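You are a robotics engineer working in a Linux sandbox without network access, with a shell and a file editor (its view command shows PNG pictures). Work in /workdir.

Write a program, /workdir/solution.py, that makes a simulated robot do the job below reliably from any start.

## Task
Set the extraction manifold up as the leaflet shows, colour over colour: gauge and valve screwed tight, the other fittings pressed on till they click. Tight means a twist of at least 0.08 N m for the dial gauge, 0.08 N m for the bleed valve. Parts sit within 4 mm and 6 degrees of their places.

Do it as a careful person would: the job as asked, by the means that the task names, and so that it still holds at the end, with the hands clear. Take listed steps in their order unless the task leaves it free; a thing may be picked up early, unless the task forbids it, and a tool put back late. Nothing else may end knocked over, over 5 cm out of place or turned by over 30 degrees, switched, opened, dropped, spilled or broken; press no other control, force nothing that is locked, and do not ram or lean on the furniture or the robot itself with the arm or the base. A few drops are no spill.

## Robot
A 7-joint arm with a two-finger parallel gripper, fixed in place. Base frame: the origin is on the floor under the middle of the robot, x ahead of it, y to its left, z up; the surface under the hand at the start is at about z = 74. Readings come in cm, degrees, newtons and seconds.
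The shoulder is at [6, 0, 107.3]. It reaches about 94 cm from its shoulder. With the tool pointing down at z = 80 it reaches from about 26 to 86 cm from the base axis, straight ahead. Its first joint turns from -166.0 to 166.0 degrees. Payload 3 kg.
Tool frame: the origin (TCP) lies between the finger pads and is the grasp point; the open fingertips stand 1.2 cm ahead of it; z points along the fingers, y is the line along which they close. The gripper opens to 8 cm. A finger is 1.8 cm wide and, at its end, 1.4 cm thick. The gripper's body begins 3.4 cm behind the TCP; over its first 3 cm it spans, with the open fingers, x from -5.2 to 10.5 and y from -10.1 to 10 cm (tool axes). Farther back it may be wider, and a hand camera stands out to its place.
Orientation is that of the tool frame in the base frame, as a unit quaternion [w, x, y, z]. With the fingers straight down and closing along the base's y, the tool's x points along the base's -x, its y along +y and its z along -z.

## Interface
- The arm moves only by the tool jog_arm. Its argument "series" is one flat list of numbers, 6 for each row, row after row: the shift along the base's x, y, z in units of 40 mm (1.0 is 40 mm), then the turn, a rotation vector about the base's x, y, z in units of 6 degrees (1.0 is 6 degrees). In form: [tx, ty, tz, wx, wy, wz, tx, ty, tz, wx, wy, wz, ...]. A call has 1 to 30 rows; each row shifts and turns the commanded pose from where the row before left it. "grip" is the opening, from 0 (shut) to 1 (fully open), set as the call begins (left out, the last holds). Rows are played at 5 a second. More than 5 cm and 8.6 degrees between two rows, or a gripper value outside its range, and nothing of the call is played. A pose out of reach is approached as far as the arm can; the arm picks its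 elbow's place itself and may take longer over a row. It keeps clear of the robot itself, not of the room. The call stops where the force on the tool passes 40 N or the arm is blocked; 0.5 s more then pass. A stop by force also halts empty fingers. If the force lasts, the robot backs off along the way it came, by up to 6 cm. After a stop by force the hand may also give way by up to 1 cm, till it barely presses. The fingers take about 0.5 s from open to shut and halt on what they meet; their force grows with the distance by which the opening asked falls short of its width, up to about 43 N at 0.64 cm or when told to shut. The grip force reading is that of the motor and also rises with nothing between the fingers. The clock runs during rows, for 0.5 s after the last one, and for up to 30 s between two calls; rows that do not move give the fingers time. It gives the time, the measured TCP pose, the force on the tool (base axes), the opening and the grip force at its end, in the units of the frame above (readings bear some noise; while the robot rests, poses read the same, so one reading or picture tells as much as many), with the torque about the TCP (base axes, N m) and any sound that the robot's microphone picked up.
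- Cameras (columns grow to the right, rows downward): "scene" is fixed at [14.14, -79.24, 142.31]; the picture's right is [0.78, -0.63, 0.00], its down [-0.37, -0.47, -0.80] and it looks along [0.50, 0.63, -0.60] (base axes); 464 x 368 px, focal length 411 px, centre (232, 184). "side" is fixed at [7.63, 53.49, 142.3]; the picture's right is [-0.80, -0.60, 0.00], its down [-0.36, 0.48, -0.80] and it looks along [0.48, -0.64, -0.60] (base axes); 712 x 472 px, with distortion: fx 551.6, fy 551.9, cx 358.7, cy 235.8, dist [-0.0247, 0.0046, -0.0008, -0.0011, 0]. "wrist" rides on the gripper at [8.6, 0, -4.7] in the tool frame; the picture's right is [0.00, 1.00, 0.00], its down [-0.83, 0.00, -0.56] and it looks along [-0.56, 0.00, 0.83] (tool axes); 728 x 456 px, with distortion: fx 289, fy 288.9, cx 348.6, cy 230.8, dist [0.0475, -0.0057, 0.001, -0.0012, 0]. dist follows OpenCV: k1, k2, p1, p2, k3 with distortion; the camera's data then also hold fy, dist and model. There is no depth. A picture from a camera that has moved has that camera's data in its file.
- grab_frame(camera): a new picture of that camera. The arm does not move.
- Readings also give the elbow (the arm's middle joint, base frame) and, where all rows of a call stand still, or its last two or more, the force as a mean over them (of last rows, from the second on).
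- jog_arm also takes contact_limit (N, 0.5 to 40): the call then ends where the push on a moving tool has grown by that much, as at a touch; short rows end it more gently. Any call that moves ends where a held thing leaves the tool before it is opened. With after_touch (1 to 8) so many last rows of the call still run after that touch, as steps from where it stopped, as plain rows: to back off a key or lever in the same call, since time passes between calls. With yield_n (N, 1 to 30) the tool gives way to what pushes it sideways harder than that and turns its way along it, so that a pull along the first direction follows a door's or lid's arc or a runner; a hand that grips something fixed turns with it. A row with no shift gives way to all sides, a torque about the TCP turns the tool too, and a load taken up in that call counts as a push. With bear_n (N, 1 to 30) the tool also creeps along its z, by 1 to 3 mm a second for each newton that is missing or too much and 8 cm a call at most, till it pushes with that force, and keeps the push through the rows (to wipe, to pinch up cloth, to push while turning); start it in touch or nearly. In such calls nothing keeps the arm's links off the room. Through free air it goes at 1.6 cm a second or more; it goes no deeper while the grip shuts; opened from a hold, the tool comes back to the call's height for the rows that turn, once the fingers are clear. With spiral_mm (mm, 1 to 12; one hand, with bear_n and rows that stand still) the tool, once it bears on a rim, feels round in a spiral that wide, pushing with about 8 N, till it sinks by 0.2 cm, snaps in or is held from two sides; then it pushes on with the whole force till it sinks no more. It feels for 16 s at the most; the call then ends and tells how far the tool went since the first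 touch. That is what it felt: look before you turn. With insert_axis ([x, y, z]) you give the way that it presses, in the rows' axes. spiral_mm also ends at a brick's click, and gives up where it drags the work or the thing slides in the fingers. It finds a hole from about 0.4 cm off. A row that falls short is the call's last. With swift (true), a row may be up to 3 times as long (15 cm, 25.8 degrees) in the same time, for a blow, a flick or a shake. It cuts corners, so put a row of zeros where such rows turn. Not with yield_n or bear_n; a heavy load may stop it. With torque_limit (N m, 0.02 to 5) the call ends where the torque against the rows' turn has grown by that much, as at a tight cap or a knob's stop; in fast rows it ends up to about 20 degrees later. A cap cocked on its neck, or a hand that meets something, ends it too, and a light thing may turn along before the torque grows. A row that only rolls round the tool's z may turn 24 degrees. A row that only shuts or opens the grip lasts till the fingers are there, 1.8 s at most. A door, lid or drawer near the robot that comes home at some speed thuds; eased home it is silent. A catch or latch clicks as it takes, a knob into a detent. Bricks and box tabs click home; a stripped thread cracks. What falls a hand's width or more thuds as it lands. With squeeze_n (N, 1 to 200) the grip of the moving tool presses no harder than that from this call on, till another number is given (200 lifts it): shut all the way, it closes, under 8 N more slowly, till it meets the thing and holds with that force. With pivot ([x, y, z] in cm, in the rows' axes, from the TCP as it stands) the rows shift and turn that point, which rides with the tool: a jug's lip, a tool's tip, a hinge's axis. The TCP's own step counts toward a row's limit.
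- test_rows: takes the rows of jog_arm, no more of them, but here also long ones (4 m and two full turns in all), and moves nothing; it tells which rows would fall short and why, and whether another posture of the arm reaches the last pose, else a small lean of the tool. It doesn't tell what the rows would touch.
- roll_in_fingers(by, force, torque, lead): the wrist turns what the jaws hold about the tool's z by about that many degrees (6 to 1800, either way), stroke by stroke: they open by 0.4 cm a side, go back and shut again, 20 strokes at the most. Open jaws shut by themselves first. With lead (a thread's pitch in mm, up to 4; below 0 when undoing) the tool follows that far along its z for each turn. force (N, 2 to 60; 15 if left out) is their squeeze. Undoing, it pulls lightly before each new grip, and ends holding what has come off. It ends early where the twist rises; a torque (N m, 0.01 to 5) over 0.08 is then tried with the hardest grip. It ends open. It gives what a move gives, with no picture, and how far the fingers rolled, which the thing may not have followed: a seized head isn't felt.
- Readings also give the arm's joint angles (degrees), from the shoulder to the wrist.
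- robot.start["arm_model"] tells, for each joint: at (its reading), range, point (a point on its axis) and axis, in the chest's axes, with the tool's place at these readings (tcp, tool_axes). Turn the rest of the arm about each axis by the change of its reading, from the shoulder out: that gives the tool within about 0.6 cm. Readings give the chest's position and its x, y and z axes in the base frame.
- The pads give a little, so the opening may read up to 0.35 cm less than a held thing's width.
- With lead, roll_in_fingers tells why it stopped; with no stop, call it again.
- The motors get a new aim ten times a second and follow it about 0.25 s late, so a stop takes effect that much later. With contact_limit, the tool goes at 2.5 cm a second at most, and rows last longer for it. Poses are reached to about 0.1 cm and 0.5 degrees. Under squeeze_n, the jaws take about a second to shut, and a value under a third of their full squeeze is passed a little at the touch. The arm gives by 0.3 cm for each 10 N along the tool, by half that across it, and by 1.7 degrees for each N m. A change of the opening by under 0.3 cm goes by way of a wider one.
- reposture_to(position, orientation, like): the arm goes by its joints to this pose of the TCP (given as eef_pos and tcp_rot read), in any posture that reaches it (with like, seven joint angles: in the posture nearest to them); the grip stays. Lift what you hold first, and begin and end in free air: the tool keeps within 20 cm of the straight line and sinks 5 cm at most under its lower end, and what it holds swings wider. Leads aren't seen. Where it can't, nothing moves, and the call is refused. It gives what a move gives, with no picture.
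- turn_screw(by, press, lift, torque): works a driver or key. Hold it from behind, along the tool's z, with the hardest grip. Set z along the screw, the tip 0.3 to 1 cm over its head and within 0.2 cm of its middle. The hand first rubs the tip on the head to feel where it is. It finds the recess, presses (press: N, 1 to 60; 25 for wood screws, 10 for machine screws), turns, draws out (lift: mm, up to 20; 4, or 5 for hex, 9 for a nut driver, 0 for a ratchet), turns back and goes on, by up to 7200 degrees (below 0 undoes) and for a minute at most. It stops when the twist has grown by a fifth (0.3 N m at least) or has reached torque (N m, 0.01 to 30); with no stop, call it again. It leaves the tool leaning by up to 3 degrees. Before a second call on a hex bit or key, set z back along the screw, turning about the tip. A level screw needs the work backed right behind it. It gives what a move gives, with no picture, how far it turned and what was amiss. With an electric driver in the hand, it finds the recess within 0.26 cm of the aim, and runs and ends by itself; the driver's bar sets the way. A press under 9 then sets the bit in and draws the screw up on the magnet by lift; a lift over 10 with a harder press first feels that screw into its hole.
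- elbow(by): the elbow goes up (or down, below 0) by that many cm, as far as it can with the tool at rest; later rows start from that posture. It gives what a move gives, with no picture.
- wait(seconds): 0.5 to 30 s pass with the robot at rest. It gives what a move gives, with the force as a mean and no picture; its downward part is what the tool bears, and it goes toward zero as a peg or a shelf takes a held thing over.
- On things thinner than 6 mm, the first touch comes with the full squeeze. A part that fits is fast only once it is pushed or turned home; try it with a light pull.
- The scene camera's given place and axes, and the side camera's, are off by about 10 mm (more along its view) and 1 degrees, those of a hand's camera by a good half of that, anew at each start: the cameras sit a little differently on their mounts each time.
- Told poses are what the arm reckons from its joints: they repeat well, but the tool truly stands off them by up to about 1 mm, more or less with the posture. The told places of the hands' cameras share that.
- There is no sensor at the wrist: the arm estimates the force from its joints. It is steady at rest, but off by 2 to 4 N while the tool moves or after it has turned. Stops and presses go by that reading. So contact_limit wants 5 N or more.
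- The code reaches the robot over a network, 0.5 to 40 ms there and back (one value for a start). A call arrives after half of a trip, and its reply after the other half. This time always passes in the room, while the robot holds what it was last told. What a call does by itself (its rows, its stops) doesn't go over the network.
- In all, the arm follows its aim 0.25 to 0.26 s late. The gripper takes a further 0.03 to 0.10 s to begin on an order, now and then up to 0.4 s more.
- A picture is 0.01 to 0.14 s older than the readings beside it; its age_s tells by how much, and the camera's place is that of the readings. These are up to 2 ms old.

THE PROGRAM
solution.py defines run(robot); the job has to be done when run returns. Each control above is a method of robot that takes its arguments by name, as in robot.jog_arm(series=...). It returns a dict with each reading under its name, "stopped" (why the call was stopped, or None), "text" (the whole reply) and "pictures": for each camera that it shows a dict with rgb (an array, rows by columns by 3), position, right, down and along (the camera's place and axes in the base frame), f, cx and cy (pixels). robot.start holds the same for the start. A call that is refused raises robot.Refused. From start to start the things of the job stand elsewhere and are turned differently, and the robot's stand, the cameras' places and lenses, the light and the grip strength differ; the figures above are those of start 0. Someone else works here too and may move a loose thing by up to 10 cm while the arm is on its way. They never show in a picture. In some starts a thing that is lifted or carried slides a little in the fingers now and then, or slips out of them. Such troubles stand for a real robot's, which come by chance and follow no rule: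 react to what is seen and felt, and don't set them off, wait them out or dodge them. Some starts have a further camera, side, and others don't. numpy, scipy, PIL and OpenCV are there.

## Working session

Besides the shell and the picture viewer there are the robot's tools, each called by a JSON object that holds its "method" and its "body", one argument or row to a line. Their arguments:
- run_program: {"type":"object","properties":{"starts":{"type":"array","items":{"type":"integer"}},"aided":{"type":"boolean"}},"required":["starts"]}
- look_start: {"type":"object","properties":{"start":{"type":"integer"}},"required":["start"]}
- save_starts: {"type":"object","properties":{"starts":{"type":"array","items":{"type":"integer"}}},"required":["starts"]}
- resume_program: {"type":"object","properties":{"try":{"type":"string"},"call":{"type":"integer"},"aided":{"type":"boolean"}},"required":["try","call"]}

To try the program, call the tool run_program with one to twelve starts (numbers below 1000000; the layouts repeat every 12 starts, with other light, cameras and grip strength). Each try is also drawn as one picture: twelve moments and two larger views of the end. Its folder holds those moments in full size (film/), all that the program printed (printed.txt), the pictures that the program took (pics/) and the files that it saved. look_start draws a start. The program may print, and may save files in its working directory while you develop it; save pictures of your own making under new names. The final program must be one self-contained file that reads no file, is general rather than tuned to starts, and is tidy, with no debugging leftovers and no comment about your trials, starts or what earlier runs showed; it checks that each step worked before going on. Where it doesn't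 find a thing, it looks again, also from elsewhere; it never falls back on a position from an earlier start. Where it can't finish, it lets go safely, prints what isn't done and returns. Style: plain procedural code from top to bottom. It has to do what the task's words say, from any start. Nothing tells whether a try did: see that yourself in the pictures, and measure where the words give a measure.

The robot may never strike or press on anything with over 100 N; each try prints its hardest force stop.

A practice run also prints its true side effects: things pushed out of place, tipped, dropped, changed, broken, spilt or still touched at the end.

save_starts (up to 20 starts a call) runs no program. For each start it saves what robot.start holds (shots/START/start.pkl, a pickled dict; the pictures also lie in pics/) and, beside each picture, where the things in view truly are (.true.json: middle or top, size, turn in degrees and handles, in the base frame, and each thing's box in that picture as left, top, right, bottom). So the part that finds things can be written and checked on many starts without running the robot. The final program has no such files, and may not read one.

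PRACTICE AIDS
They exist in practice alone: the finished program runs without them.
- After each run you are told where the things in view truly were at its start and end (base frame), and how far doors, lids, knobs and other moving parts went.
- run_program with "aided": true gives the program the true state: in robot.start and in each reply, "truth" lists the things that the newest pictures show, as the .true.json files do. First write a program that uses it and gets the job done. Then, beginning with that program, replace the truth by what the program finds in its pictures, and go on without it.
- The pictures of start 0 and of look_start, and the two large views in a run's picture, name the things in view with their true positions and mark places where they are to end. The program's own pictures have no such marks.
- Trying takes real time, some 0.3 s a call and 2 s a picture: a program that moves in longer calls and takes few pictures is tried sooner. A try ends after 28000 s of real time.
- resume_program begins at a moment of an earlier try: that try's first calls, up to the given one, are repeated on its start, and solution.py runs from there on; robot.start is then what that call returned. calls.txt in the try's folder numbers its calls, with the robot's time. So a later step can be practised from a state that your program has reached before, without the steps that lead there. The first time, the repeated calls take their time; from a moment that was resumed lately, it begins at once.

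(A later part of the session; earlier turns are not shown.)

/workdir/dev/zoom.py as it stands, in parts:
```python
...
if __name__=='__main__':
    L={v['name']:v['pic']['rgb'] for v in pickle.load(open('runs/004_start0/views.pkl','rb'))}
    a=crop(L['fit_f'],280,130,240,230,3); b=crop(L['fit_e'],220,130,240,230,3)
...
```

View /workdir/v/z.png

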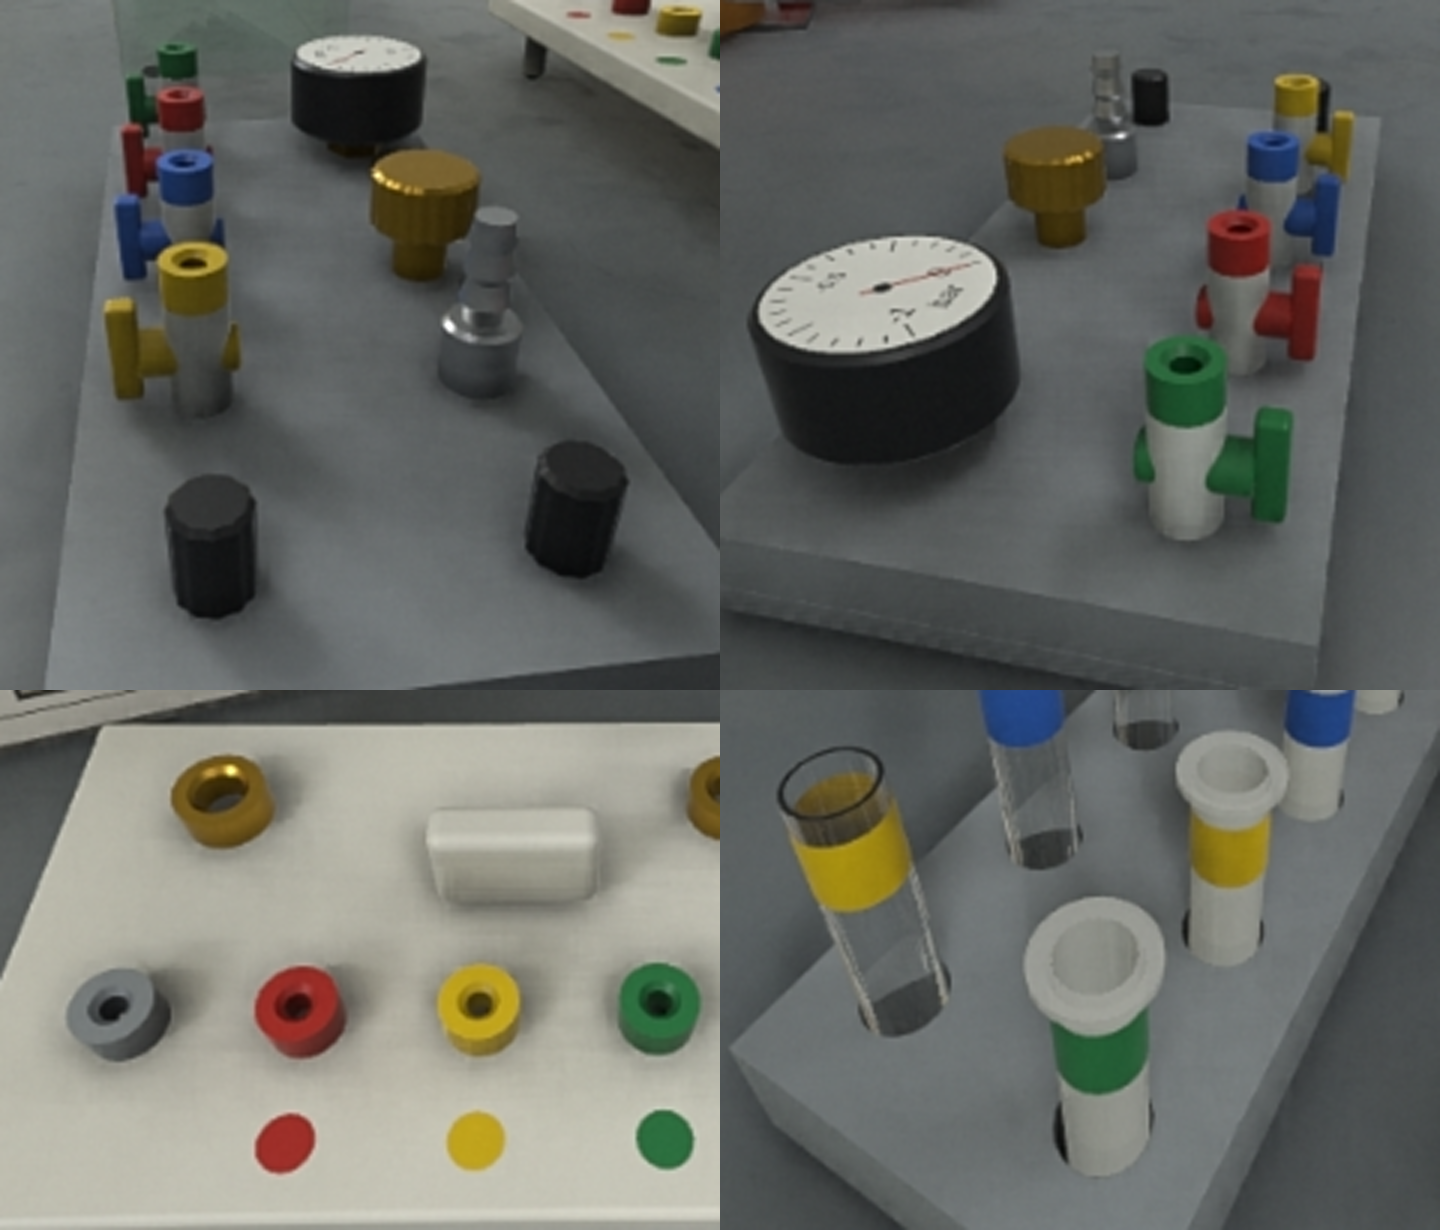

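```bash
cd /workdir; mkdir -p src; cat > src/a_head.py <<'EOF'
"""Sets up the extraction manifold as its leaflet shows.

Lengths are in cm and angles in degrees. Every thing is described by a few boxes and
upright cylinders, whose outlines are fitted to the pictures of the wrist camera.
"""
from types import SimpleNamespace as Record

import cv2
import numpy as np
from scipy.spatial.transform import Rotation

EOF
cat > src/b_models.py <<'EOF'
# ---------------------------------------------------------------- the things

TABLE_Z = 74.0
PAINT = dict(table=(92, 97, 100), white=(185, 185, 176), red=(160, 36, 32), yellow=(185, 155, 25),
             green=(32, 110, 55), blue=(40, 82, 165), brass=(125, 90, 18), grey=(105, 110, 116),
             black=(36, 36, 37), shade=(70, 70, 66), steel=(112, 114, 118), tray=(106, 111, 116),
             label=(170, 145, 25), finger=(0, 0, 0))
PAINTS = list(PAINT)
RGB = np.array(list(PAINT.values()), float)
COLOURS = ("red", "yellow", "green", "blue")


def box(x, y, z0, z1, length, width, paint, fit=1):
    return [0, x, y, z0, z1, length / 2, width / 2, PAINTS.index(paint), fit]


def rod(x, y, z0, z1, diameter, paint, fit=1):
    return [1, x, y, z0, z1, diameter / 2, diameter / 2, PAINTS.index(paint), fit]


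def spot(x, y, z, diameter, paint, fit=1):
    return rod(x, y, z, z + 0.01, diameter, paint, fit)


# A thing's x runs along its length, to the right as the leaflet shows it; y points to its back.
ROW_Y = -2.0
ROW_X = dict(zip(COLOURS, (-4.8, -1.6, 1.6, 4.8)))
CORNERS = ((-1, -1), (1, -1), (1, 1), (-1, 1))

TANK = [spot(8.8 * i, 3.6 * j, 0.0, 1.4, "black") for i, j in CORNERS] + [
    box(5.6, -5.26, 1.9, 3.0, 7.1, 0.02, "label")]

RACK = [box(0, 0, 0, 0.4, 18.7, 8.2, "white"), box(0, 0, 4.3, 4.7, 16.1, 7.0, "white"),
        box(0, -2, 0.4, 1.1, 13.0, 2.8, "white", 0), box(0, 1.45, 4.7, 9.8, 4.4, 1.0, "white")]
RACK += [rod(7.3 * i, 2.8 * j, 0.4, 4.3, 0.8, "white", 0) for i, j in CORNERS]
RACK += [spot(x, -0.35, 4.7, 1.0, c) for c, x in ROW_X.items()]
RACK += [spot(x, ROW_Y, 4.7, 1.75, "shade") for x in ROW_X.values()]

GASKET = [box(0, 5.0 * j, 0.0, 1.1, 21.8, 1.3, "black") for j in (-1, 1)]
GASKET += [box(10.25 * i, 0, 0.0, 1.1, 1.3, 8.7, "black") for i in (-1, 1)]

LID = [box(0, 0, 2.6, 3.8, 21.4, 10.9, "white"), box(-1.1, 1.0, 3.8, 6.0, 3.2, 1.0, "white", 0)]
LID += [rod(8.9 * i, 3.65 * j, 0, 2.6, 0.9, "white", 0) for i, j in CORNERS]
LID += [spot(x, -4.2, 3.8, 0.9, c) for c, x in ROW_X.items()]
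LID += [rod(x, ROW_Y, 3.8, 4.5, 1.3, c) for c, x in ROW_X.items()]
LID += [rod(x, ROW_Y, 3.8, 4.5, 1.3, "grey") for x in (-8.0, 8.0)]
LID += [rod(-7.25, 2.85, 3.8, 4.5, 1.7, "brass"), rod(3.4, 2.85, 3.8, 4.5, 1.5, "brass"),
        rod(8.45, 2.85, 3.8, 4.5, 1.5, "brass")]

TRAY = [box(0, 0, 0, 2.0, 21.6, 10.0, "tray")]
STAND = [box(0, 0, 0, 3.0, 17.8, 9.2, "tray")]

# The small parts have their origin at their lower tip.
GAUGE = [rod(0, 0, 0, 2.0, 1.0, "brass", 0), rod(0, 0, 2.0, 3.8, 4.1, "black"), spot(0, 0, 3.8, 3.7, "white")]
VALVE = [rod(0, 0, 0, 2.0, 1.1, "brass"), rod(0, 0, 2.0, 3.4, 2.4, "brass")]
NIPPLE = [rod(0, 0, 0, 0.7, 0.5, "steel", 0), rod(0, 0, 0.7, 1.8, 1.5, "steel"), rod(0, 0, 1.8, 4.4, 0.8, "steel")]
STOPPER = [rod(0, 0, 0, 0.7, 0.4, "black"), rod(0, 0, 0.7, 2.4, 1.2, "black")]


def stopcock(colour):
    return [rod(0, 0, 0, 0.7, 0.4, "white"), rod(0, 0, 0.7, 2.8, 1.2, "white"),
            rod(0, 0, 2.8, 3.8, 1.22, colour), box(0, -1.45, 0.95, 2.85, 0.4, 0.5, colour),
            box(0, -0.2, 1.55, 2.25, 0.7, 2.0, colour, 0)]


def tube(colour):
    return [rod(0, 0, 6.4, 8.0, 1.62, colour)]


def cartridge(colour):
    return [rod(0, 0, 0, 0.8, 0.4, "white"), rod(0, 0, 0.8, 4.5, 1.5, "white"), rod(0, 0, 4.5, 5.9, 1.52, colour),
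            rod(0, 0, 5.9, 6.8, 1.5, "white"), rod(0, 0, 6.8, 7.05, 2.2, "white")]


EOF
cat > src/c_geom.py <<'EOF'
# ---------------------------------------------------------------- poses and cameras

DOWN = np.diag([-1.0, 1.0, -1.0])
UP = np.array([0.0, 0.0, 1.0])


def turn(axis, degrees):
    return Rotation.from_euler(axis, degrees, degrees=True).as_matrix()


def pose(p=(0, 0, 0), rot=np.eye(3)):
    m = np.eye(4)
    m[:3, :3], m[:3, 3] = rot, p
    return m


def flat_pose(x, y, z, yaw=0.0):
    return pose((x, y, z), turn("z", yaw))


def step_pose(six):
    return pose(six[:3], Rotation.from_rotvec(six[3:], degrees=True).as_matrix())


def difference(a, b):
    """Shift and turn that lead from pose a to pose b, in a's axes."""
    m = inverse(a) @ b
    return np.r_[m[:3, 3], Rotation.from_matrix(m[:3, :3]).as_rotvec(degrees=True)]


def inverse(m):
    return pose(-m[:3, :3].T @ m[:3, 3], m[:3, :3].T)


def apply(m, points):
    return np.asarray(points, float) @ m[:3, :3].T + m[:3, 3]


def yaw_of(m):
    return np.degrees(np.arctan2(m[1, 0], m[0, 0]))


def tilt_of(m):
    return np.degrees(np.arccos(np.clip(m[2, 2], -1, 1)))


def wrap(degrees):
    return (degrees + 180) % 360 - 180


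def project(view, points):
    """Pixels of points that are given in the camera's axes."""
    depth = np.maximum(points[..., 2], 0.5)
    x, y = np.clip(points[..., 0] / depth, -1.8, 1.8), np.clip(points[..., 1] / depth, -1.8, 1.8)
    k1, k2, p1, p2, k3 = view.dist
    r2 = x * x + y * y
    scale = 1 + r2 * (k1 + r2 * (k2 + r2 * k3))
    u = x * scale + 2 * p1 * x * y + p2 * (r2 + 2 * x * x)
    v = y * scale + 2 * p2 * x * y + p1 * (r2 + 2 * y * y)
    return np.stack([u * view.focal[0] + view.centre[0], v * view.focal[1] + view.centre[1]], -1)


def sample(image, pixels):
    pixels = pixels.astype(np.float32)
    return cv2.remap(image, pixels[..., 0], pixels[..., 1], cv2.INTER_LINEAR, borderMode=cv2.BORDER_CONSTANT)


def make_view(picture, opening):
    axes = Rotation.from_matrix(np.c_[picture["right"], picture["down"], picture["along"]]).as_matrix()
    image = cv2.GaussianBlur(picture["rgb"].astype(np.float32), (0, 0), 0.7)
    spread = image.max(2) / (image.min(2) + 1)
    neutral = image[(spread < 1.5) & (image.min(2) > 30)]
    middle = np.median(neutral, 0) if len(neutral) > 1000 else RGB[0]
    image *= (RGB[0] / middle).astype(np.float32)
    return Record(image=image, told=pose(picture["position"], axes), offset=np.eye(4), opening=opening,
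                  focal=(picture["f"], picture.get("fy", picture["f"])), centre=(picture["cx"], picture["cy"]),
                  dist=np.array(picture.get("dist", np.zeros(5)), float))


# The wrist camera in the tool's frame: as it is told, and the correction found by calibration.
TOLD_MOUNT = pose((8.58, 0.02, -4.68), turn("y", -34.25) @ turn("z", 90))
rig = Record(correction=np.eye(4))


def camera_of(view):
    return view.told @ rig.correction @ view.offset


def tool_of(view):
    return view.told @ inverse(TOLD_MOUNT)


EOF
cat > src/d_fit.py <<'EOF'
# ---------------------------------------------------------------- fitting outlines to pictures

def make_thing(name, solids, where=None, slack=None):
    """slack: how far the pose may differ from where it is expected (three shifts, three turns)."""
    return Record(name=name, solids=np.array(solids, float), pose=where, slack=slack)


def fingers_in(view):
    half = view.opening / 2
    solids = []
    for side in (-1, 1):
        solids += [box(0, side * (half + 0.7), -1.2, 1.35, 2.1, 1.6, "finger", 0),
                   box(0, side * (half + 1.3), -2.4, -0.4, 2.3, 2.3, "finger", 0),
                   box(0, side * (half + 1.7), -4.5, -2.4, 2.5, 2.6, "finger", 0)]
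    return make_thing("fingers", solids, tool_of(view))


def cast(things, eye, rays):
    """For each ray the distance, the paint and the upward facing of the first solid that it meets."""
    best = np.full(len(rays), np.inf)
    paint, top = np.zeros(len(rays), int), np.ones(len(rays), bool)
    for thing in things:
        s = thing.solids
        o = apply(inverse(thing.pose), eye)
        d = rays @ thing.pose[:3, :3] + 1e-12
        dx, dy, dz = d[:, :1], d[:, 1:2], d[:, 2:]
        ox, oy = o[0] - s[:, 1], o[1] - s[:, 2]
        z0, z1 = (s[:, 3] - o[2]) / dz, (s[:, 4] - o[2]) / dz
        x0, x1, y0, y1 = (-s[:, 5] - ox) / dx, (s[:, 5] - ox) / dx, (-s[:, 6] - oy) / dy, (s[:, 6] - oy) / dy
        a, b = dx * dx + dy * dy, dx * ox + dy * oy
        square = b * b - a * (ox * ox + oy * oy - s[:, 5] ** 2)
        root = np.sqrt(np.maximum(square, 0))
        is_rod = s[:, 0] == 1
        enter = np.where(is_rod, (-b - root) / a, np.maximum(np.minimum(x0, x1), np.minimum(y0, y1)))
        leave = np.where(is_rod, (-b + root) / a, np.minimum(np.maximum(x0, x1), np.maximum(y0, y1)))
        near = np.maximum(enter, np.minimum(z0, z1))
        near[(near >= np.minimum(leave, np.maximum(z0, z1))) | (near < 0)] = np.inf
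        first = near.argmin(1)
        rows = np.arange(len(rays))
        closer = near[rows, first] < best
        best[closer] = near[rows, first][closer]
        paint[closer] = s[first, 7][closer]
        top[closer] = (near[rows, first] > enter[rows, first])[closer]
    return best, paint, top


def outline(solids, eye, spacing):
    """Points and directions along the edges of the solids, with each point's solid."""
    points, directions, owners = [], [], []

    def line(a, b, owner):
        n = int(np.clip(np.linalg.norm(b - a) / spacing, 0, 30))
        points.append(a + np.outer((np.arange(n) + 0.5) / max(n, 1), b - a))
        directions.append(np.tile((b - a) / np.linalg.norm(b - a), (n, 1)))
        owners.append(np.full(n, owner))

    for i, (is_rod, x, y, z0, z1, hx, hy, _, fit) in enumerate(solids):
        if not fit:
            continue
        levels = (z0, z1) if z1 - z0 > 0.05 else (z1,)
        if is_rod:
            n = int(np.clip(2 * np.pi * hx / spacing, 12, 48))
            c, s = np.cos(np.arange(n) * 2 * np.pi / n), np.sin(np.arange(n) * 2 * np.pi / n)
            for z in levels:
                points.append(np.c_[x + hx * c, y + hx * s, np.full(n, z)])
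                directions.append(np.c_[-s, c, np.zeros(n)])
                owners.append(np.full(n, i))
            away = np.hypot(eye[0] - x, eye[1] - y)
            angles = np.arctan2(eye[1] - y, eye[0] - x) + np.array([-1, 1]) * np.arccos(min(1, hx / (away + 1e-9)))
            uprights = np.c_[x + hx * np.cos(angles), y + hx * np.sin(angles)]
        else:
            uprights = np.array(CORNERS) * (hx, hy) + (x, y)
            for z in levels:
                for k in range(4):
                    line(np.r_[uprights[k - 1], z], np.r_[uprights[k], z], i)
        for corner in uprights:
            line(np.r_[corner, z0], np.r_[corner, z1], i)
    return np.vstack(points), np.vstack(directions), np.concatenate(owners)


def visible_edges(view, thing, scene):
    """The points of the thing's outline that the view shows, and the change of colour across each."""
    camera = camera_of(view)
    to_camera = inverse(camera) @ thing.pose
    eye = inverse(to_camera)[:3, 3]
    points, directions, owners = outline(thing.solids, eye, 4 * np.linalg.norm(eye) / view.focal[0])
    seen = apply(to_camera, points)
    pixels = project(view, seen)
    size = np.array(view.image.shape[1::-1])
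    keep = (seen[:, 2] > 3) & (pixels > 6).all(1) & (pixels < size - 7).all(1)
    points, directions, owners, seen = points[keep], directions[keep], owners[keep], seen[keep]
    distance = np.linalg.norm(seen, axis=1)
    rays = seen / distance[:, None]
    along = directions @ to_camera[:3, :3].T
    across = np.cross(rays, along)
    across /= np.linalg.norm(across, axis=1, keepdims=True) + 1e-9
    probes = np.vstack([rays + across * k / view.focal[0] for k in (-2.2, -0.3, 0.3, 2.2)])
    others = [other for other in scene if other is not thing and other.pose is not None]
    depth, paint, top = (a.reshape(4, -1) for a in cast(
        [thing, fingers_in(view)] + others, camera[:3, 3], probes @ camera[:3, :3].T))
    colour = RGB[paint] * np.where(top, 1.0, 0.8)[..., None]
    change = colour[2] - colour[1]
    keep = (abs(np.minimum(depth[1], depth[2]) - distance) < 0.4) & (np.linalg.norm(change, axis=1) > 12)
    keep &= (paint[0] == paint[1]) & (paint[2] == paint[3]) & (paint != PAINTS.index("finger")).all(0)
    keep &= (paint[1] != paint[2]) | (paint[1] == PAINTS.index("tray"))
    pixels = project(view, seen)
    tangent = project(view, seen + 0.01 * along) - pixels
    normal = np.c_[-tangent[:, 1], tangent[:, 0]] / (np.linalg.norm(tangent, axis=1, keepdims=True) + 1e-12)
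    normal *= np.sign(((project(view, seen + 0.01 * across) - pixels) * normal).sum(1, keepdims=True))
    return Record(view=view, thing=thing, points=points[keep], normal=normal[keep], change=change[keep],
                  owners=owners[keep])


def search_edges(edges, reach):
    """Looks across each edge point, up to reach pixels either way, for its change of colour."""
    view, normal = edges.view, edges.normal
    pixels = project(view, apply(inverse(camera_of(view)) @ edges.thing.pose, edges.points))
    steps = np.arange(-reach - 1.5, reach + 1.6, 0.5)
    line = pixels[:, None] + steps[None, :, None] * normal[:, None]
    tangent = np.c_[normal[:, 1], -normal[:, 0]][:, None]
    profile = sum(sample(view.image, line + k * tangent) for k in (-1, 0, 1)) / 3
    slope = profile[:, 4:] - profile[:, :-4]
    contrast = np.linalg.norm(edges.change, axis=1)
    match = (slope * edges.change[:, None]).sum(2) / contrast[:, None]
    match = np.maximum(match, 0) ** 2 / (np.linalg.norm(slope, axis=2) + 1e-6)
    offsets = steps[2:-2]
    peak = (match[:, 1:-1] >= match[:, :-2]) & (match[:, 1:-1] > match[:, 2:])
    merit = np.minimum(match[:, 1:-1], contrast[:, None]) * peak * np.exp(-0.5 * (offsets[1:-1] / reach) ** 2)
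    k, rows = merit.argmax(1) + 1, np.arange(len(pixels))
    before, at, after = match[rows, k - 1], match[rows, k], match[rows, k + 1]
    shift = offsets[k] + 0.25 * np.clip((before - after) / (before - 2 * at + after - 1e-9), -1, 1)
    edges.found = pixels + shift[:, None] * normal
    edges.trust = (merit.max(1) > 0) * (at > 3 + 0.1 * contrast) * np.clip(at / 25, 0.2, 1)


def edge_errors(edges):
    """Pixels by which each edge point is off, and their change with the thing's and the camera's pose."""
    view = edges.view
    to_camera = inverse(camera_of(view)) @ edges.thing.pose
    seen = apply(to_camera, edges.points)
    error = ((project(view, seen) - edges.found) * edges.normal).sum(1)
    push = np.c_[edges.normal, -(edges.normal * seen[:, :2]).sum(1) / seen[:, 2]] * view.focal[0] / seen[:, 2:]
    own = push @ to_camera[:3, :3]
    return (error, np.c_[own, np.radians(np.cross(edges.points, own))],
            -np.c_[push, np.radians(np.cross(seen, push))])


def fit(things, views, scene=(), reaches=(8, 5, 3, 2), calibrate=False):
    """Moves the things till their outlines lie on the pictures; with calibrate, the camera's mount too.

    Each thing gets .support (the share of its edge points that were found in place), .count (their
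    number) and .doubt (the spread left in its pose).
    """
    scene = list(things) + [other for other in scene if all(other is not thing for thing in things)]
    expected = [thing.pose for thing in things]
    slack = [thing.slack for thing in things]
    if calibrate:
        slack += [(2, 2, 2, 2, 2, 2)] + [(0.03, 0.03, 0.03, 0.05, 0.05, 0.05)] * len(views)
    prior = np.diag(1 / np.array(slack, float).ravel() ** 2)
    for reach in reaches:
        groups = [(i, j, visible_edges(view, thing, scene))
                  for i, thing in enumerate(things) for j, view in enumerate(views)]
        groups = [group for group in groups if len(group[2].points) > 3]
        for _, _, edges in groups:
            search_edges(edges, reach)
        for _ in range(4):
            state = [difference(a, thing.pose) for a, thing in zip(expected, things)]
            if calibrate:
                state += [difference(np.eye(4), m) for m in [rig.correction] + [view.offset for view in views]]
            normal, pull = prior.copy(), -prior @ np.ravel(state)
            for i, j, edges in groups:
                error, by_thing, by_camera = edge_errors(edges)
                blocks = [i, len(things), len(things) + 1 + j] if calibrate else [i]
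                columns = np.ravel([range(6 * b, 6 * b + 6) for b in blocks])
                slopes = np.hstack([by_thing, by_camera, by_camera][:len(blocks)])
                weight = edges.trust / (1 + (error / (0.3 * reach)) ** 2) ** 2
                normal[np.ix_(columns, columns)] += slopes.T @ (slopes * weight[:, None])
                pull[columns] -= slopes.T @ (weight * error)
            steps = [step_pose(six) for six in np.linalg.solve(normal, pull).reshape(-1, 6)]
            for thing, step in zip(things, steps):
                thing.pose = thing.pose @ step
            if calibrate:
                rig.correction = rig.correction @ steps[len(things)]
                for view, step in zip(views, steps[len(things) + 1:]):
                    view.offset = view.offset @ step
    doubt = np.sqrt(np.diag(np.linalg.inv(normal))).reshape(-1, 6)
    for k, thing in enumerate(things):
        good = [(abs(edge_errors(edges)[0]) < 1.2) & (edges.trust > 0) for i, _, edges in groups if i == k]
        good = np.concatenate(good + [np.zeros(0, bool)])
        thing.count, thing.support, thing.doubt = good.sum(), good.sum() / max(len(good), 1), doubt[k]
    return [edges for _, _, edges in groups]


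EOF
cat > dev/lib.py <<'EOF'
import glob, pickle, json, sys
_src=''.join(open(f).read() for f in sorted(glob.glob('/workdir/src/*.py')))
exec(compile(_src,'solution','exec'),globals())
np.set_printoptions(precision=3,suppress=True,linewidth=220)
def overlay(view,groups,k=2,crop=True,pad=15):
    im=np.clip(view.image[...,::-1]*1.15,0,255).astype(np.uint8)
    im=cv2.resize(im,None,fx=k,fy=k,interpolation=cv2.INTER_CUBIC); allp=[]
    for e in groups:
        if e.view is not view: continue
        px=project(view,apply(inverse(camera_of(view))@e.thing.pose,e.points)); err=edge_errors(e)[0]; allp.append(px)
        for p,r,t in zip(px,err,e.trust):
            c=(255,0,255) if t==0 else (0,255,0) if abs(r)<0.6 else (0,255,255) if abs(r)<1.2 else (0,0,255)
            cv2.circle(im,tuple(np.round(((p+.5)*k-.5)*16).astype(int)),16,c,-1,cv2.LINE_AA,4)
    if crop and allp:
        a=np.vstack(allp); x0,y0=np.maximum((a.min(0)-pad)*k,0).astype(int); x1,y1=((a.max(0)+pad)*k).astype(int); im=im[y0:y1,x0:x1]
    return np.ascontiguousarray(im[::-1,::-1])
def sheet(ims,fn,width=1500,labels=None):
    rows=[[]]; w=0
    for i,im in enumerate(ims):
        im=np.ascontiguousarray(im[:,:width])
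        if labels: cv2.putText(im,str(labels[i]),(4,16),0,0.5,(0,255,255),1)
        if w+im.shape[1]>width: rows.append([]); w=0
        rows[-1].append(im); w+=im.shape[1]
    out=[]
    for r in rows:
        h=max(i.shape[0] for i in r); c=np.zeros((h,width,3),np.uint8); x=0
        for i in r: c[:i.shape[0],x:x+i.shape[1]]=i; x+=i.shape[1]
        out.append(c)
    cv2.imwrite(fn,np.vstack(out))
def refine_dims(groups,name_filter=None):
    """least-squares change of each solid's dims, for each model"""
    acc={}
    for e in groups:
        err,by,_=edge_errors(e); g=by[:,:3]; key=e.thing.name.split(':')[0]
        for i in np.unique(e.owners):
            m=e.owners==i; s=e.thing.solids[i]; P=e.points[m]; G=g[m]
            a=(P[:,0]-s[1])/s[5]; b=(P[:,1]-s[2])/s[6]; t=(P[:,2]-s[3])/(s[4]-s[3])
            if s[0]==1: J=np.c_[G[:,0],G[:,1],G[:,2]*(1-t),G[:,2]*t,(G[:,0]*a+G[:,1]*b)/2,0*a]
            else: J=np.c_[G[:,0],G[:,1],G[:,2]*(1-t),G[:,2]*t,G[:,0]*a/2,G[:,1]*b/2]
            acc.setdefault((key,i),[s,[],[],[]]); A=acc[(key,i)]; A[1].append(J); A[2].append(err[m]); A[3].append(e.trust[m])
    for (key,i),(s,J,r,t) in acc.items():
        if name_filter and key not in name_filter: continue
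        J=np.vstack(J); r=np.concatenate(r); t=np.concatenate(t); x=np.zeros(6)
        for it in range(10):
            w=t/(1+((r+J@x)/0.7)**2)**2; x=-np.linalg.solve(J.T@(J*w[:,None])+np.eye(6)*10,J.T@(w*r))
        cur=np.r_[s[1:5],2*s[5],2*s[6]]
        print(f'{key:10s}{i:3d} {PAINTS[int(s[7])]:7s} n={len(r):4d} ok={(t>0).mean():.2f}',(cur+x).round(2),' d',x.round(2),' rms',np.sqrt((w*(r+J@x)**2).sum()/(w.sum()+1e-9)).round(2))
EOF
cat > dev/fit0.py <<'EOF'
import sys,time; sys.path.insert(0,'dev')
from lib import *
L=pickle.load(open('runs/004_start0/views.pkl','rb'))
V={v['name']:make_view(v['pic'],8.0) for v in L}
print(np.mean([difference(TOLD_MOUNT,inverse(pose(v['p'],v['R']))@V[v['name']].told) for v in L],0))
rig.correction=step_pose(np.r_[0.113,-0.034,-0.847,0.099,-0.197,0.286])
FL=(1,1,0.1,0.1,0.1,3); SM=(0.3,0.3,0.03,0.3,0.3,3)
T=[make_thing('lid',LID,flat_pose(70.5,-36.2,74,-108),FL),make_thing('rack',RACK,flat_pose(69.9,18.8,74,-88),FL),
   make_thing('tank',TANK,flat_pose(61.6,-10,74,-110),FL),make_thing('gasket',GASKET,flat_pose(56.4,15,74,-99),FL)]
tray=flat_pose(49.5,-39,74,-113)@flat_pose(0.6,0.6,0); stand=flat_pose(83.7,17,74,-101)
T+=[make_thing('tray',TRAY,tray,FL),make_thing('stand',STAND,stand,FL)]
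for n,m,x,y,z in [('gauge',GAUGE,-7.85,2.65,1.2),('valve',VALVE,-0.05,2.7,1.2),('nipple',NIPPLE,4.3,2.7,1.25),('stopper:b',STOPPER,8.75,2.7,1.3),('stopper:f',STOPPER,8.75,-2.7,1.3)]:
    T.append(make_thing(n,m,tray@flat_pose(x,y,z),SM))
for c,x in zip(['green','red','blue','yellow'],[-8.75,-4.35,0.05,4.4]): T.append(make_thing('stopcock:'+c,stopcock(c),tray@flat_pose(x,-2.7,1.3),SM))
for c,x in zip(['yellow','blue','red','green'],[-6.6,-2.2,2.2,6.6]): T.append(make_thing('tube:'+c,tube(c),stand@flat_pose(x,2.35,0.6),SM))
for c,x in zip(['green','yellow','blue','red'],[-6.6,-2.2,2.2,6.6]): T.append(make_thing('cartridge:'+c,cartridge(c),stand@flat_pose(x,-2.35,0.6)@pose(rot=turn('y',2)),(0.3,0.3,0.03,3,3,3)))
t0=time.time()
G=fit(T,list(V.values()),reaches=(5,3,2,2),calibrate=True); print(time.time()-t0)
print('mount',difference(np.eye(4),rig.correction))
for t in T: print(t.name,t.pose[:3,3],round(yaw_of(t.pose),2),round(tilt_of(t.pose),2),round(t.support,2),t.count, difference(tray if T.index(t)<15 else stand,t.pose) if T.index(t)>5 else '')
print(np.array([difference(np.eye(4),v.offset) for v in V.values()]).std(0))
refine_dims(G)
sheet([overlay(V[n],G,2) for n in ['lid_a','fit_c','rack_b','tube_b']],'v/o.png')
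pickle.dump((T,rig.correction),open('dev/T0.pkl','wb'))
EOF
python3 dev/fit0.py
```

```text
[ 0.003 -0.     0.002 -0.024 -0.031  0.019]
11.268923282623291
mount [ 0.191 -0.055 -0.863  0.071 -0.281  0.321]
lid [ 70.563 -36.119  73.904] -108.29 0.25 0.81 2788 
rack [69.916 18.871 73.859] -88.06 0.11 0.82 1827 
tank [ 61.669 -10.018  73.945] -109.71 0.03 0.75 664 
gasket [56.453 15.095 73.877] -98.99 0.07 0.65 1043 
tray [ 49.818 -39.697  73.928] -112.65 0.06 0.69 898 
stand [83.762 16.958 74.073] -100.56 0.08 0.43 594 
gauge [ 55.31  -33.548  75.134] -113.01 0.03 0.73 509 [-7.888  2.618  1.134 -0.006 -0.034 -0.008]
valve [ 52.316 -40.745  75.223] -113.07 0.03 0.62 181 [-0.094  2.674  1.223  0.014  0.024 -0.066]
nipple [ 50.614 -44.805  75.254] -113.01 0.01 0.58 109 [ 4.309  2.694  1.254 -0.003 -0.008 -0.008]
stopper:b [ 48.914 -48.859  75.274] -113.12 0.02 0.82 165 [ 8.704  2.713  1.274 -0.01   0.015 -0.122]
stopper:f [ 43.932 -46.774  75.268] -113.1 0.04 0.85 158 [ 8.731 -2.687  1.268  0.034 -0.018 -0.097]
stopcock:green [ 50.849 -30.554  75.334] -111.13 0.03 0.46 234 [-8.902 -2.659  1.334  0.013 -0.027  1.873]
stopcock:red [ 49.138 -34.65   75.341] -112.43 0.03 0.51 208 [-4.463 -2.633  1.341 -0.012 -0.023  0.571]
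stopcock:blue [ 47.43  -38.73   75.328] -113.18 0.05 0.55 193 [-0.04  -2.611  1.328  0.05   0.012 -0.179]
stopcock:yellow [ 45.628 -42.724  75.259] -111.99 0.05 0.48 180 [ 4.341 -2.709  1.259  0.045 -0.025  1.005]
tube:yellow [87.282 23.169 74.581] -101.01 0.03 0.43 76 [-6.74   2.339  0.581  0.018 -0.027 -0.011]
tube:blue [86.454 18.844 74.569] -101.04 0.02 0.56 103 [-2.336  2.352  0.569  0.019 -0.01  -0.036]
tube:red [85.642 14.507 74.567] -101.03 0.02 0.67 143 [ 2.077  2.382  0.567  0.017 -0.004 -0.035]
tube:green [84.84  10.162 74.548] -101.02 0.01 0.78 173 [ 6.495  2.424  0.548  0.008 -0.004 -0.021]
cartridge:green [82.511 24.038 74.653] -100.98 2.51 0.64 304 [-6.681 -2.51   0.653 -0.908  2.339  0.042]
cartridge:yellow [81.706 19.687 74.654] -102.94 2.53 0.64 285 [-2.257 -2.47   0.654 -1.071  2.293 -1.913]
cartridge:blue [80.868 15.373 74.664] -101.96 2.84 0.65 354 [ 2.138 -2.47   0.664 -1.289  2.533 -0.928]
cartridge:red [80.121 11.055 74.68 ] -101.49 3.12 0.65 354 [ 6.519 -2.379  0.68  -0.682  3.045 -0.473]
[0.017 0.018 0.026 0.02  0.017 0.018]
lid         0 white   n=1239 ok=0.97 [ 0.01 -0.    2.7   3.79 21.38 10.87]  d [ 0.01 -0.    0.1  -0.01 -0.02 -0.03]  rms 0.25
lid         6 red     n= 111 ok=1.00 [-4.79 -4.22  3.8   3.84  0.94  0.9 ]  d [ 0.01 -0.02 -0.    0.03  0.04 -0.  ]  rms 0.21
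lid         7 yellow  n= 125 ok=1.00 [-1.58 -4.22  3.8   3.84  0.93  0.9 ]  d [ 0.02 -0.02 -0.    0.03  0.03 -0.  ]  rms 0.21
lid         8 green   n= 125 ok=1.00 [ 1.62 -4.22  3.8   3.84  0.95  0.9 ]  d [ 0.02 -0.02 -0.    0.03  0.05 -0.  ]  rms 0.19
lid         9 blue    n= 139 ok=1.00 [ 4.83 -4.22  3.8   3.83  0.95  0.9 ]  d [ 0.03 -0.02 -0.    0.02  0.05 -0.  ]  rms 0.2
lid        10 red     n= 166 ok=0.98 [-4.79 -2.01  3.83  4.62  1.4   1.3 ]  d [ 0.01 -0.01  0.03  0.12  0.1  -0.  ]  rms 0.24
lid        11 yellow  n= 180 ok=0.94 [-1.58 -2.01  3.83  4.53  1.41  1.3 ]  d [ 0.02 -0.01  0.03  0.03  0.11 -0.  ]  rms 0.27
lid        12 green   n= 206 ok=0.98 [ 1.63 -2.01  3.83  4.61  1.41  1.3 ]  d [ 0.03 -0.01  0.03  0.11  0.11 -0.  ]  rms 0.23
lid        13 blue    n= 210 ok=0.96 [ 4.84 -2.01  3.83  4.61  1.41  1.3 ]  d [ 0.04 -0.01  0.03  0.11  0.11 -0.  ]  rms 0.22
lid        14 grey    n= 184 ok=0.82 [-8.   -2.02  3.83  4.61  1.42  1.3 ]  d [-0.   -0.02  0.03  0.11  0.12 -0.  ]  rms 0.28
lid        15 grey    n= 219 ok=0.92 [ 8.04 -2.01  3.83  4.6   1.43  1.3 ]  d [ 0.04 -0.01  0.03  0.1   0.13 -0.  ]  rms 0.24
lid        16 brass   n= 158 ok=0.88 [-7.21  2.82  3.84  4.62  1.84  1.7 ]  d [ 0.04 -0.03  0.04  0.12  0.14 -0.  ]  rms 0.25
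lid        17 brass   n= 169 ok=0.94 [3.43 2.81 3.84 4.64 1.64 1.5 ]  d [ 0.03 -0.04  0.04  0.14  0.14 -0.  ]  rms 0.22
lid        18 brass   n= 213 ok=0.98 [8.45 2.81 3.85 4.63 1.53 1.5 ]  d [ 0.   -0.04  0.05  0.13  0.03 -0.  ]  rms 0.24
rack        0 white   n= 672 ok=0.78 [-0.01  0.02  0.28  0.35 18.7   8.22]  d [-0.01  0.02  0.28 -0.05  0.    0.02]  rms 0.23
rack        1 white   n= 533 ok=0.97 [ 0.   -0.08  4.27  4.73 16.03  7.  ]  d [ 0.   -0.08 -0.03  0.03 -0.07  0.  ]  rms 0.15
rack        3 white   n= 148 ok=0.64 [-0.    1.33  4.7   9.78  4.35  0.84]  d [-0.   -0.12 -0.   -0.02 -0.05 -0.16]  rms 0.3
rack       12 shade   n=  75 ok=0.99 [-4.82 -2.    4.7   4.72  1.75  1.75]  d [-0.02  0.   -0.    0.01  0.   -0.  ]  rms 0.19
rack       13 shade   n= 105 ok=0.96 [-1.61 -2.    4.7   4.72  1.75  1.75]  d [-0.01  0.   -0.    0.01 -0.   -0.  ]  rms 0.2
rack       14 shade   n= 149 ok=0.97 [ 1.6  -2.    4.7   4.72  1.74  1.75]  d [-0.    0.   -0.    0.01 -0.01 -0.  ]  rms 0.2
rack       10 green   n= 119 ok=1.00 [ 1.61 -0.38  4.7   4.76  0.95  1.  ]  d [ 0.01 -0.03 -0.    0.05 -0.05 -0.  ]  rms 0.14
rack       11 blue    n= 130 ok=1.00 [ 4.82 -0.38  4.7   4.76  0.95  1.  ]  d [ 0.02 -0.03 -0.    0.05 -0.05 -0.  ]  rms 0.14
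rack       15 shade   n= 158 ok=0.99 [ 4.81 -2.    4.7   4.72  1.74  1.75]  d [ 0.01  0.   -0.    0.01 -0.01 -0.  ]  rms 0.19
rack        8 red     n=  58 ok=1.00 [-4.8  -0.38  4.7   4.76  0.95  1.  ]  d [-0.   -0.03 -0.    0.05 -0.05 -0.  ]  rms 0.12
rack        9 yellow  n=  88 ok=1.00 [-1.59 -0.38  4.7   4.76  0.95  1.  ]  d [ 0.01 -0.03 -0.    0.05 -0.05 -0.  ]  rms 0.17
tank        0 black   n= 149 ok=1.00 [-8.81 -3.6   0.    0.06  1.46  1.4 ]  d [-0.01 -0.   -0.    0.05  0.06 -0.  ]  rms 0.32
tank        1 black   n= 121 ok=0.87 [ 8.81 -3.6   0.    0.02  1.41  1.4 ]  d [ 0.01  0.   -0.    0.01  0.01 -0.  ]  rms 0.28
tank        2 black   n= 121 ok=0.93 [8.82 3.61 0.   0.04 1.43 1.4 ]  d [ 0.02  0.01 -0.    0.03  0.03 -0.  ]  rms 0.3
tank        3 black   n= 151 ok=0.99 [-8.81  3.61  0.    0.05  1.46  1.4 ]  d [-0.01  0.01 -0.    0.04  0.06 -0.  ]  rms 0.32
tank        4 label   n= 346 ok=0.63 [ 5.56 -5.26  1.8   3.02  6.99 -0.  ]  d [-0.04 -0.   -0.1   0.02 -0.11 -0.02]  rms 0.28
gasket      1 black   n= 625 ok=0.64 [ 0.    5.01  0.05  1.08 21.83  1.31]  d [ 0.    0.01  0.05 -0.02  0.03  0.01]  rms 0.22
gasket      3 black   n= 360 ok=0.82 [10.26  0.04 -0.01  1.1   1.28  8.73]  d [ 0.01  0.04 -0.01  0.   -0.02  0.03]  rms 0.18
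gasket      0 black   n= 327 ok=0.78 [-0.   -5.01  0.03  1.09 21.81  1.29]  d [-0.   -0.01  0.03 -0.01  0.01 -0.01]  rms 0.17
gasket      2 black   n= 281 ok=0.58 [-10.26   0.04   0.08   1.08   1.31   8.71]  d [-0.01  0.04  0.08 -0.02  0.01  0.01]  rms 0.15
tray        0 tray    n=1298 ok=0.75 [-0.    0.   -0.01  2.   21.61 10.01]  d [-0.    0.   -0.01 -0.    0.01  0.01]  rms 0.17
stand       0 tray    n=1377 ok=0.51 [-0.13 -0.08 -0.16  3.01 18.05  9.05]  d [-0.13 -0.08 -0.16  0.01  0.25 -0.15]  rms 0.16
gauge       1 black   n= 415 ok=0.73 [-0.01  0.    1.79  3.77  4.07  4.1 ]  d [-0.01  0.   -0.21 -0.03 -0.03 -0.  ]  rms 0.25
gauge       2 white   n= 281 ok=1.00 [-0.    0.    3.8   3.81  3.71  3.7 ]  d [-0.    0.   -0.    0.    0.01 -0.  ]  rms 0.17
valve       1 brass   n= 266 ok=0.83 [ 0.   -0.01  2.01  3.24  2.39  2.4 ]  d [ 0.   -0.01  0.01 -0.16 -0.01 -0.  ]  rms 0.27
valve       0 brass   n=  26 ok=0.96 [-0.   -0.01 -0.    2.    1.22  1.1 ]  d [-0.   -0.01 -0.    0.    0.12 -0.  ]  rms 0.25
nipple      1 steel   n= 104 ok=0.85 [-0.   -0.    0.7   1.82  1.5   1.5 ]  d [-0.   -0.    0.    0.02  0.   -0.  ]  rms 0.21
nipple      2 steel   n=  85 ok=0.47 [0.   0.01 1.8  4.19 0.89 0.8 ]  d [ 0.    0.01  0.   -0.21  0.09 -0.  ]  rms 0.36
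stopper     1 black   n= 387 ok=1.00 [0.   0.   0.71 2.28 1.22 1.2 ]  d [ 0.    0.    0.01 -0.12  0.02 -0.  ]  rms 0.22
stopcock    1 white   n= 591 ok=0.63 [ 0.   -0.1   0.71  2.91  1.2   1.2 ]  d [ 0.   -0.1   0.01  0.11  0.   -0.  ]  rms 0.34
stopcock    2 green   n= 659 ok=0.68 [ 0.   -0.08  2.88  3.82  1.17  1.22]  d [ 0.   -0.08  0.08  0.02 -0.05 -0.  ]  rms 0.4
stopcock    3 green   n= 389 ok=0.86 [-0.   -1.45  0.93  2.86  0.39  0.5 ]  d [-0.    0.   -0.02  0.01 -0.01 -0.  ]  rms 0.26
tube        0 yellow  n= 799 ok=0.69 [-0.    0.02  6.36  7.91  1.58  1.62]  d [-0.    0.02 -0.04 -0.09 -0.04 -0.  ]  rms 0.24
cartridge   1 white   n= 551 ok=0.94 [-0.   -0.01  0.82  4.53  1.52  1.5 ]  d [-0.   -0.01  0.02  0.03  0.02 -0.  ]  rms 0.24
cartridge   2 green   n= 609 ok=0.87 [-0.   -0.03  4.54  6.1   1.5   1.52]  d [-0.   -0.03  0.04  0.2  -0.02 -0.  ]  rms 0.22
cartridge   3 white   n= 250 ok=0.74 [-0.01 -0.04  6.1   6.81  1.5   1.5 ]  d [-0.01 -0.04  0.2   0.01  0.   -0.  ]  rms 0.21
cartridge   4 white   n= 594 ok=0.89 [ 0.01 -0.05  6.77  6.97  2.09  2.2 ]  d [ 0.01 -0.05 -0.03 -0.08 -0.11 -0.  ]  rms 0.26
```

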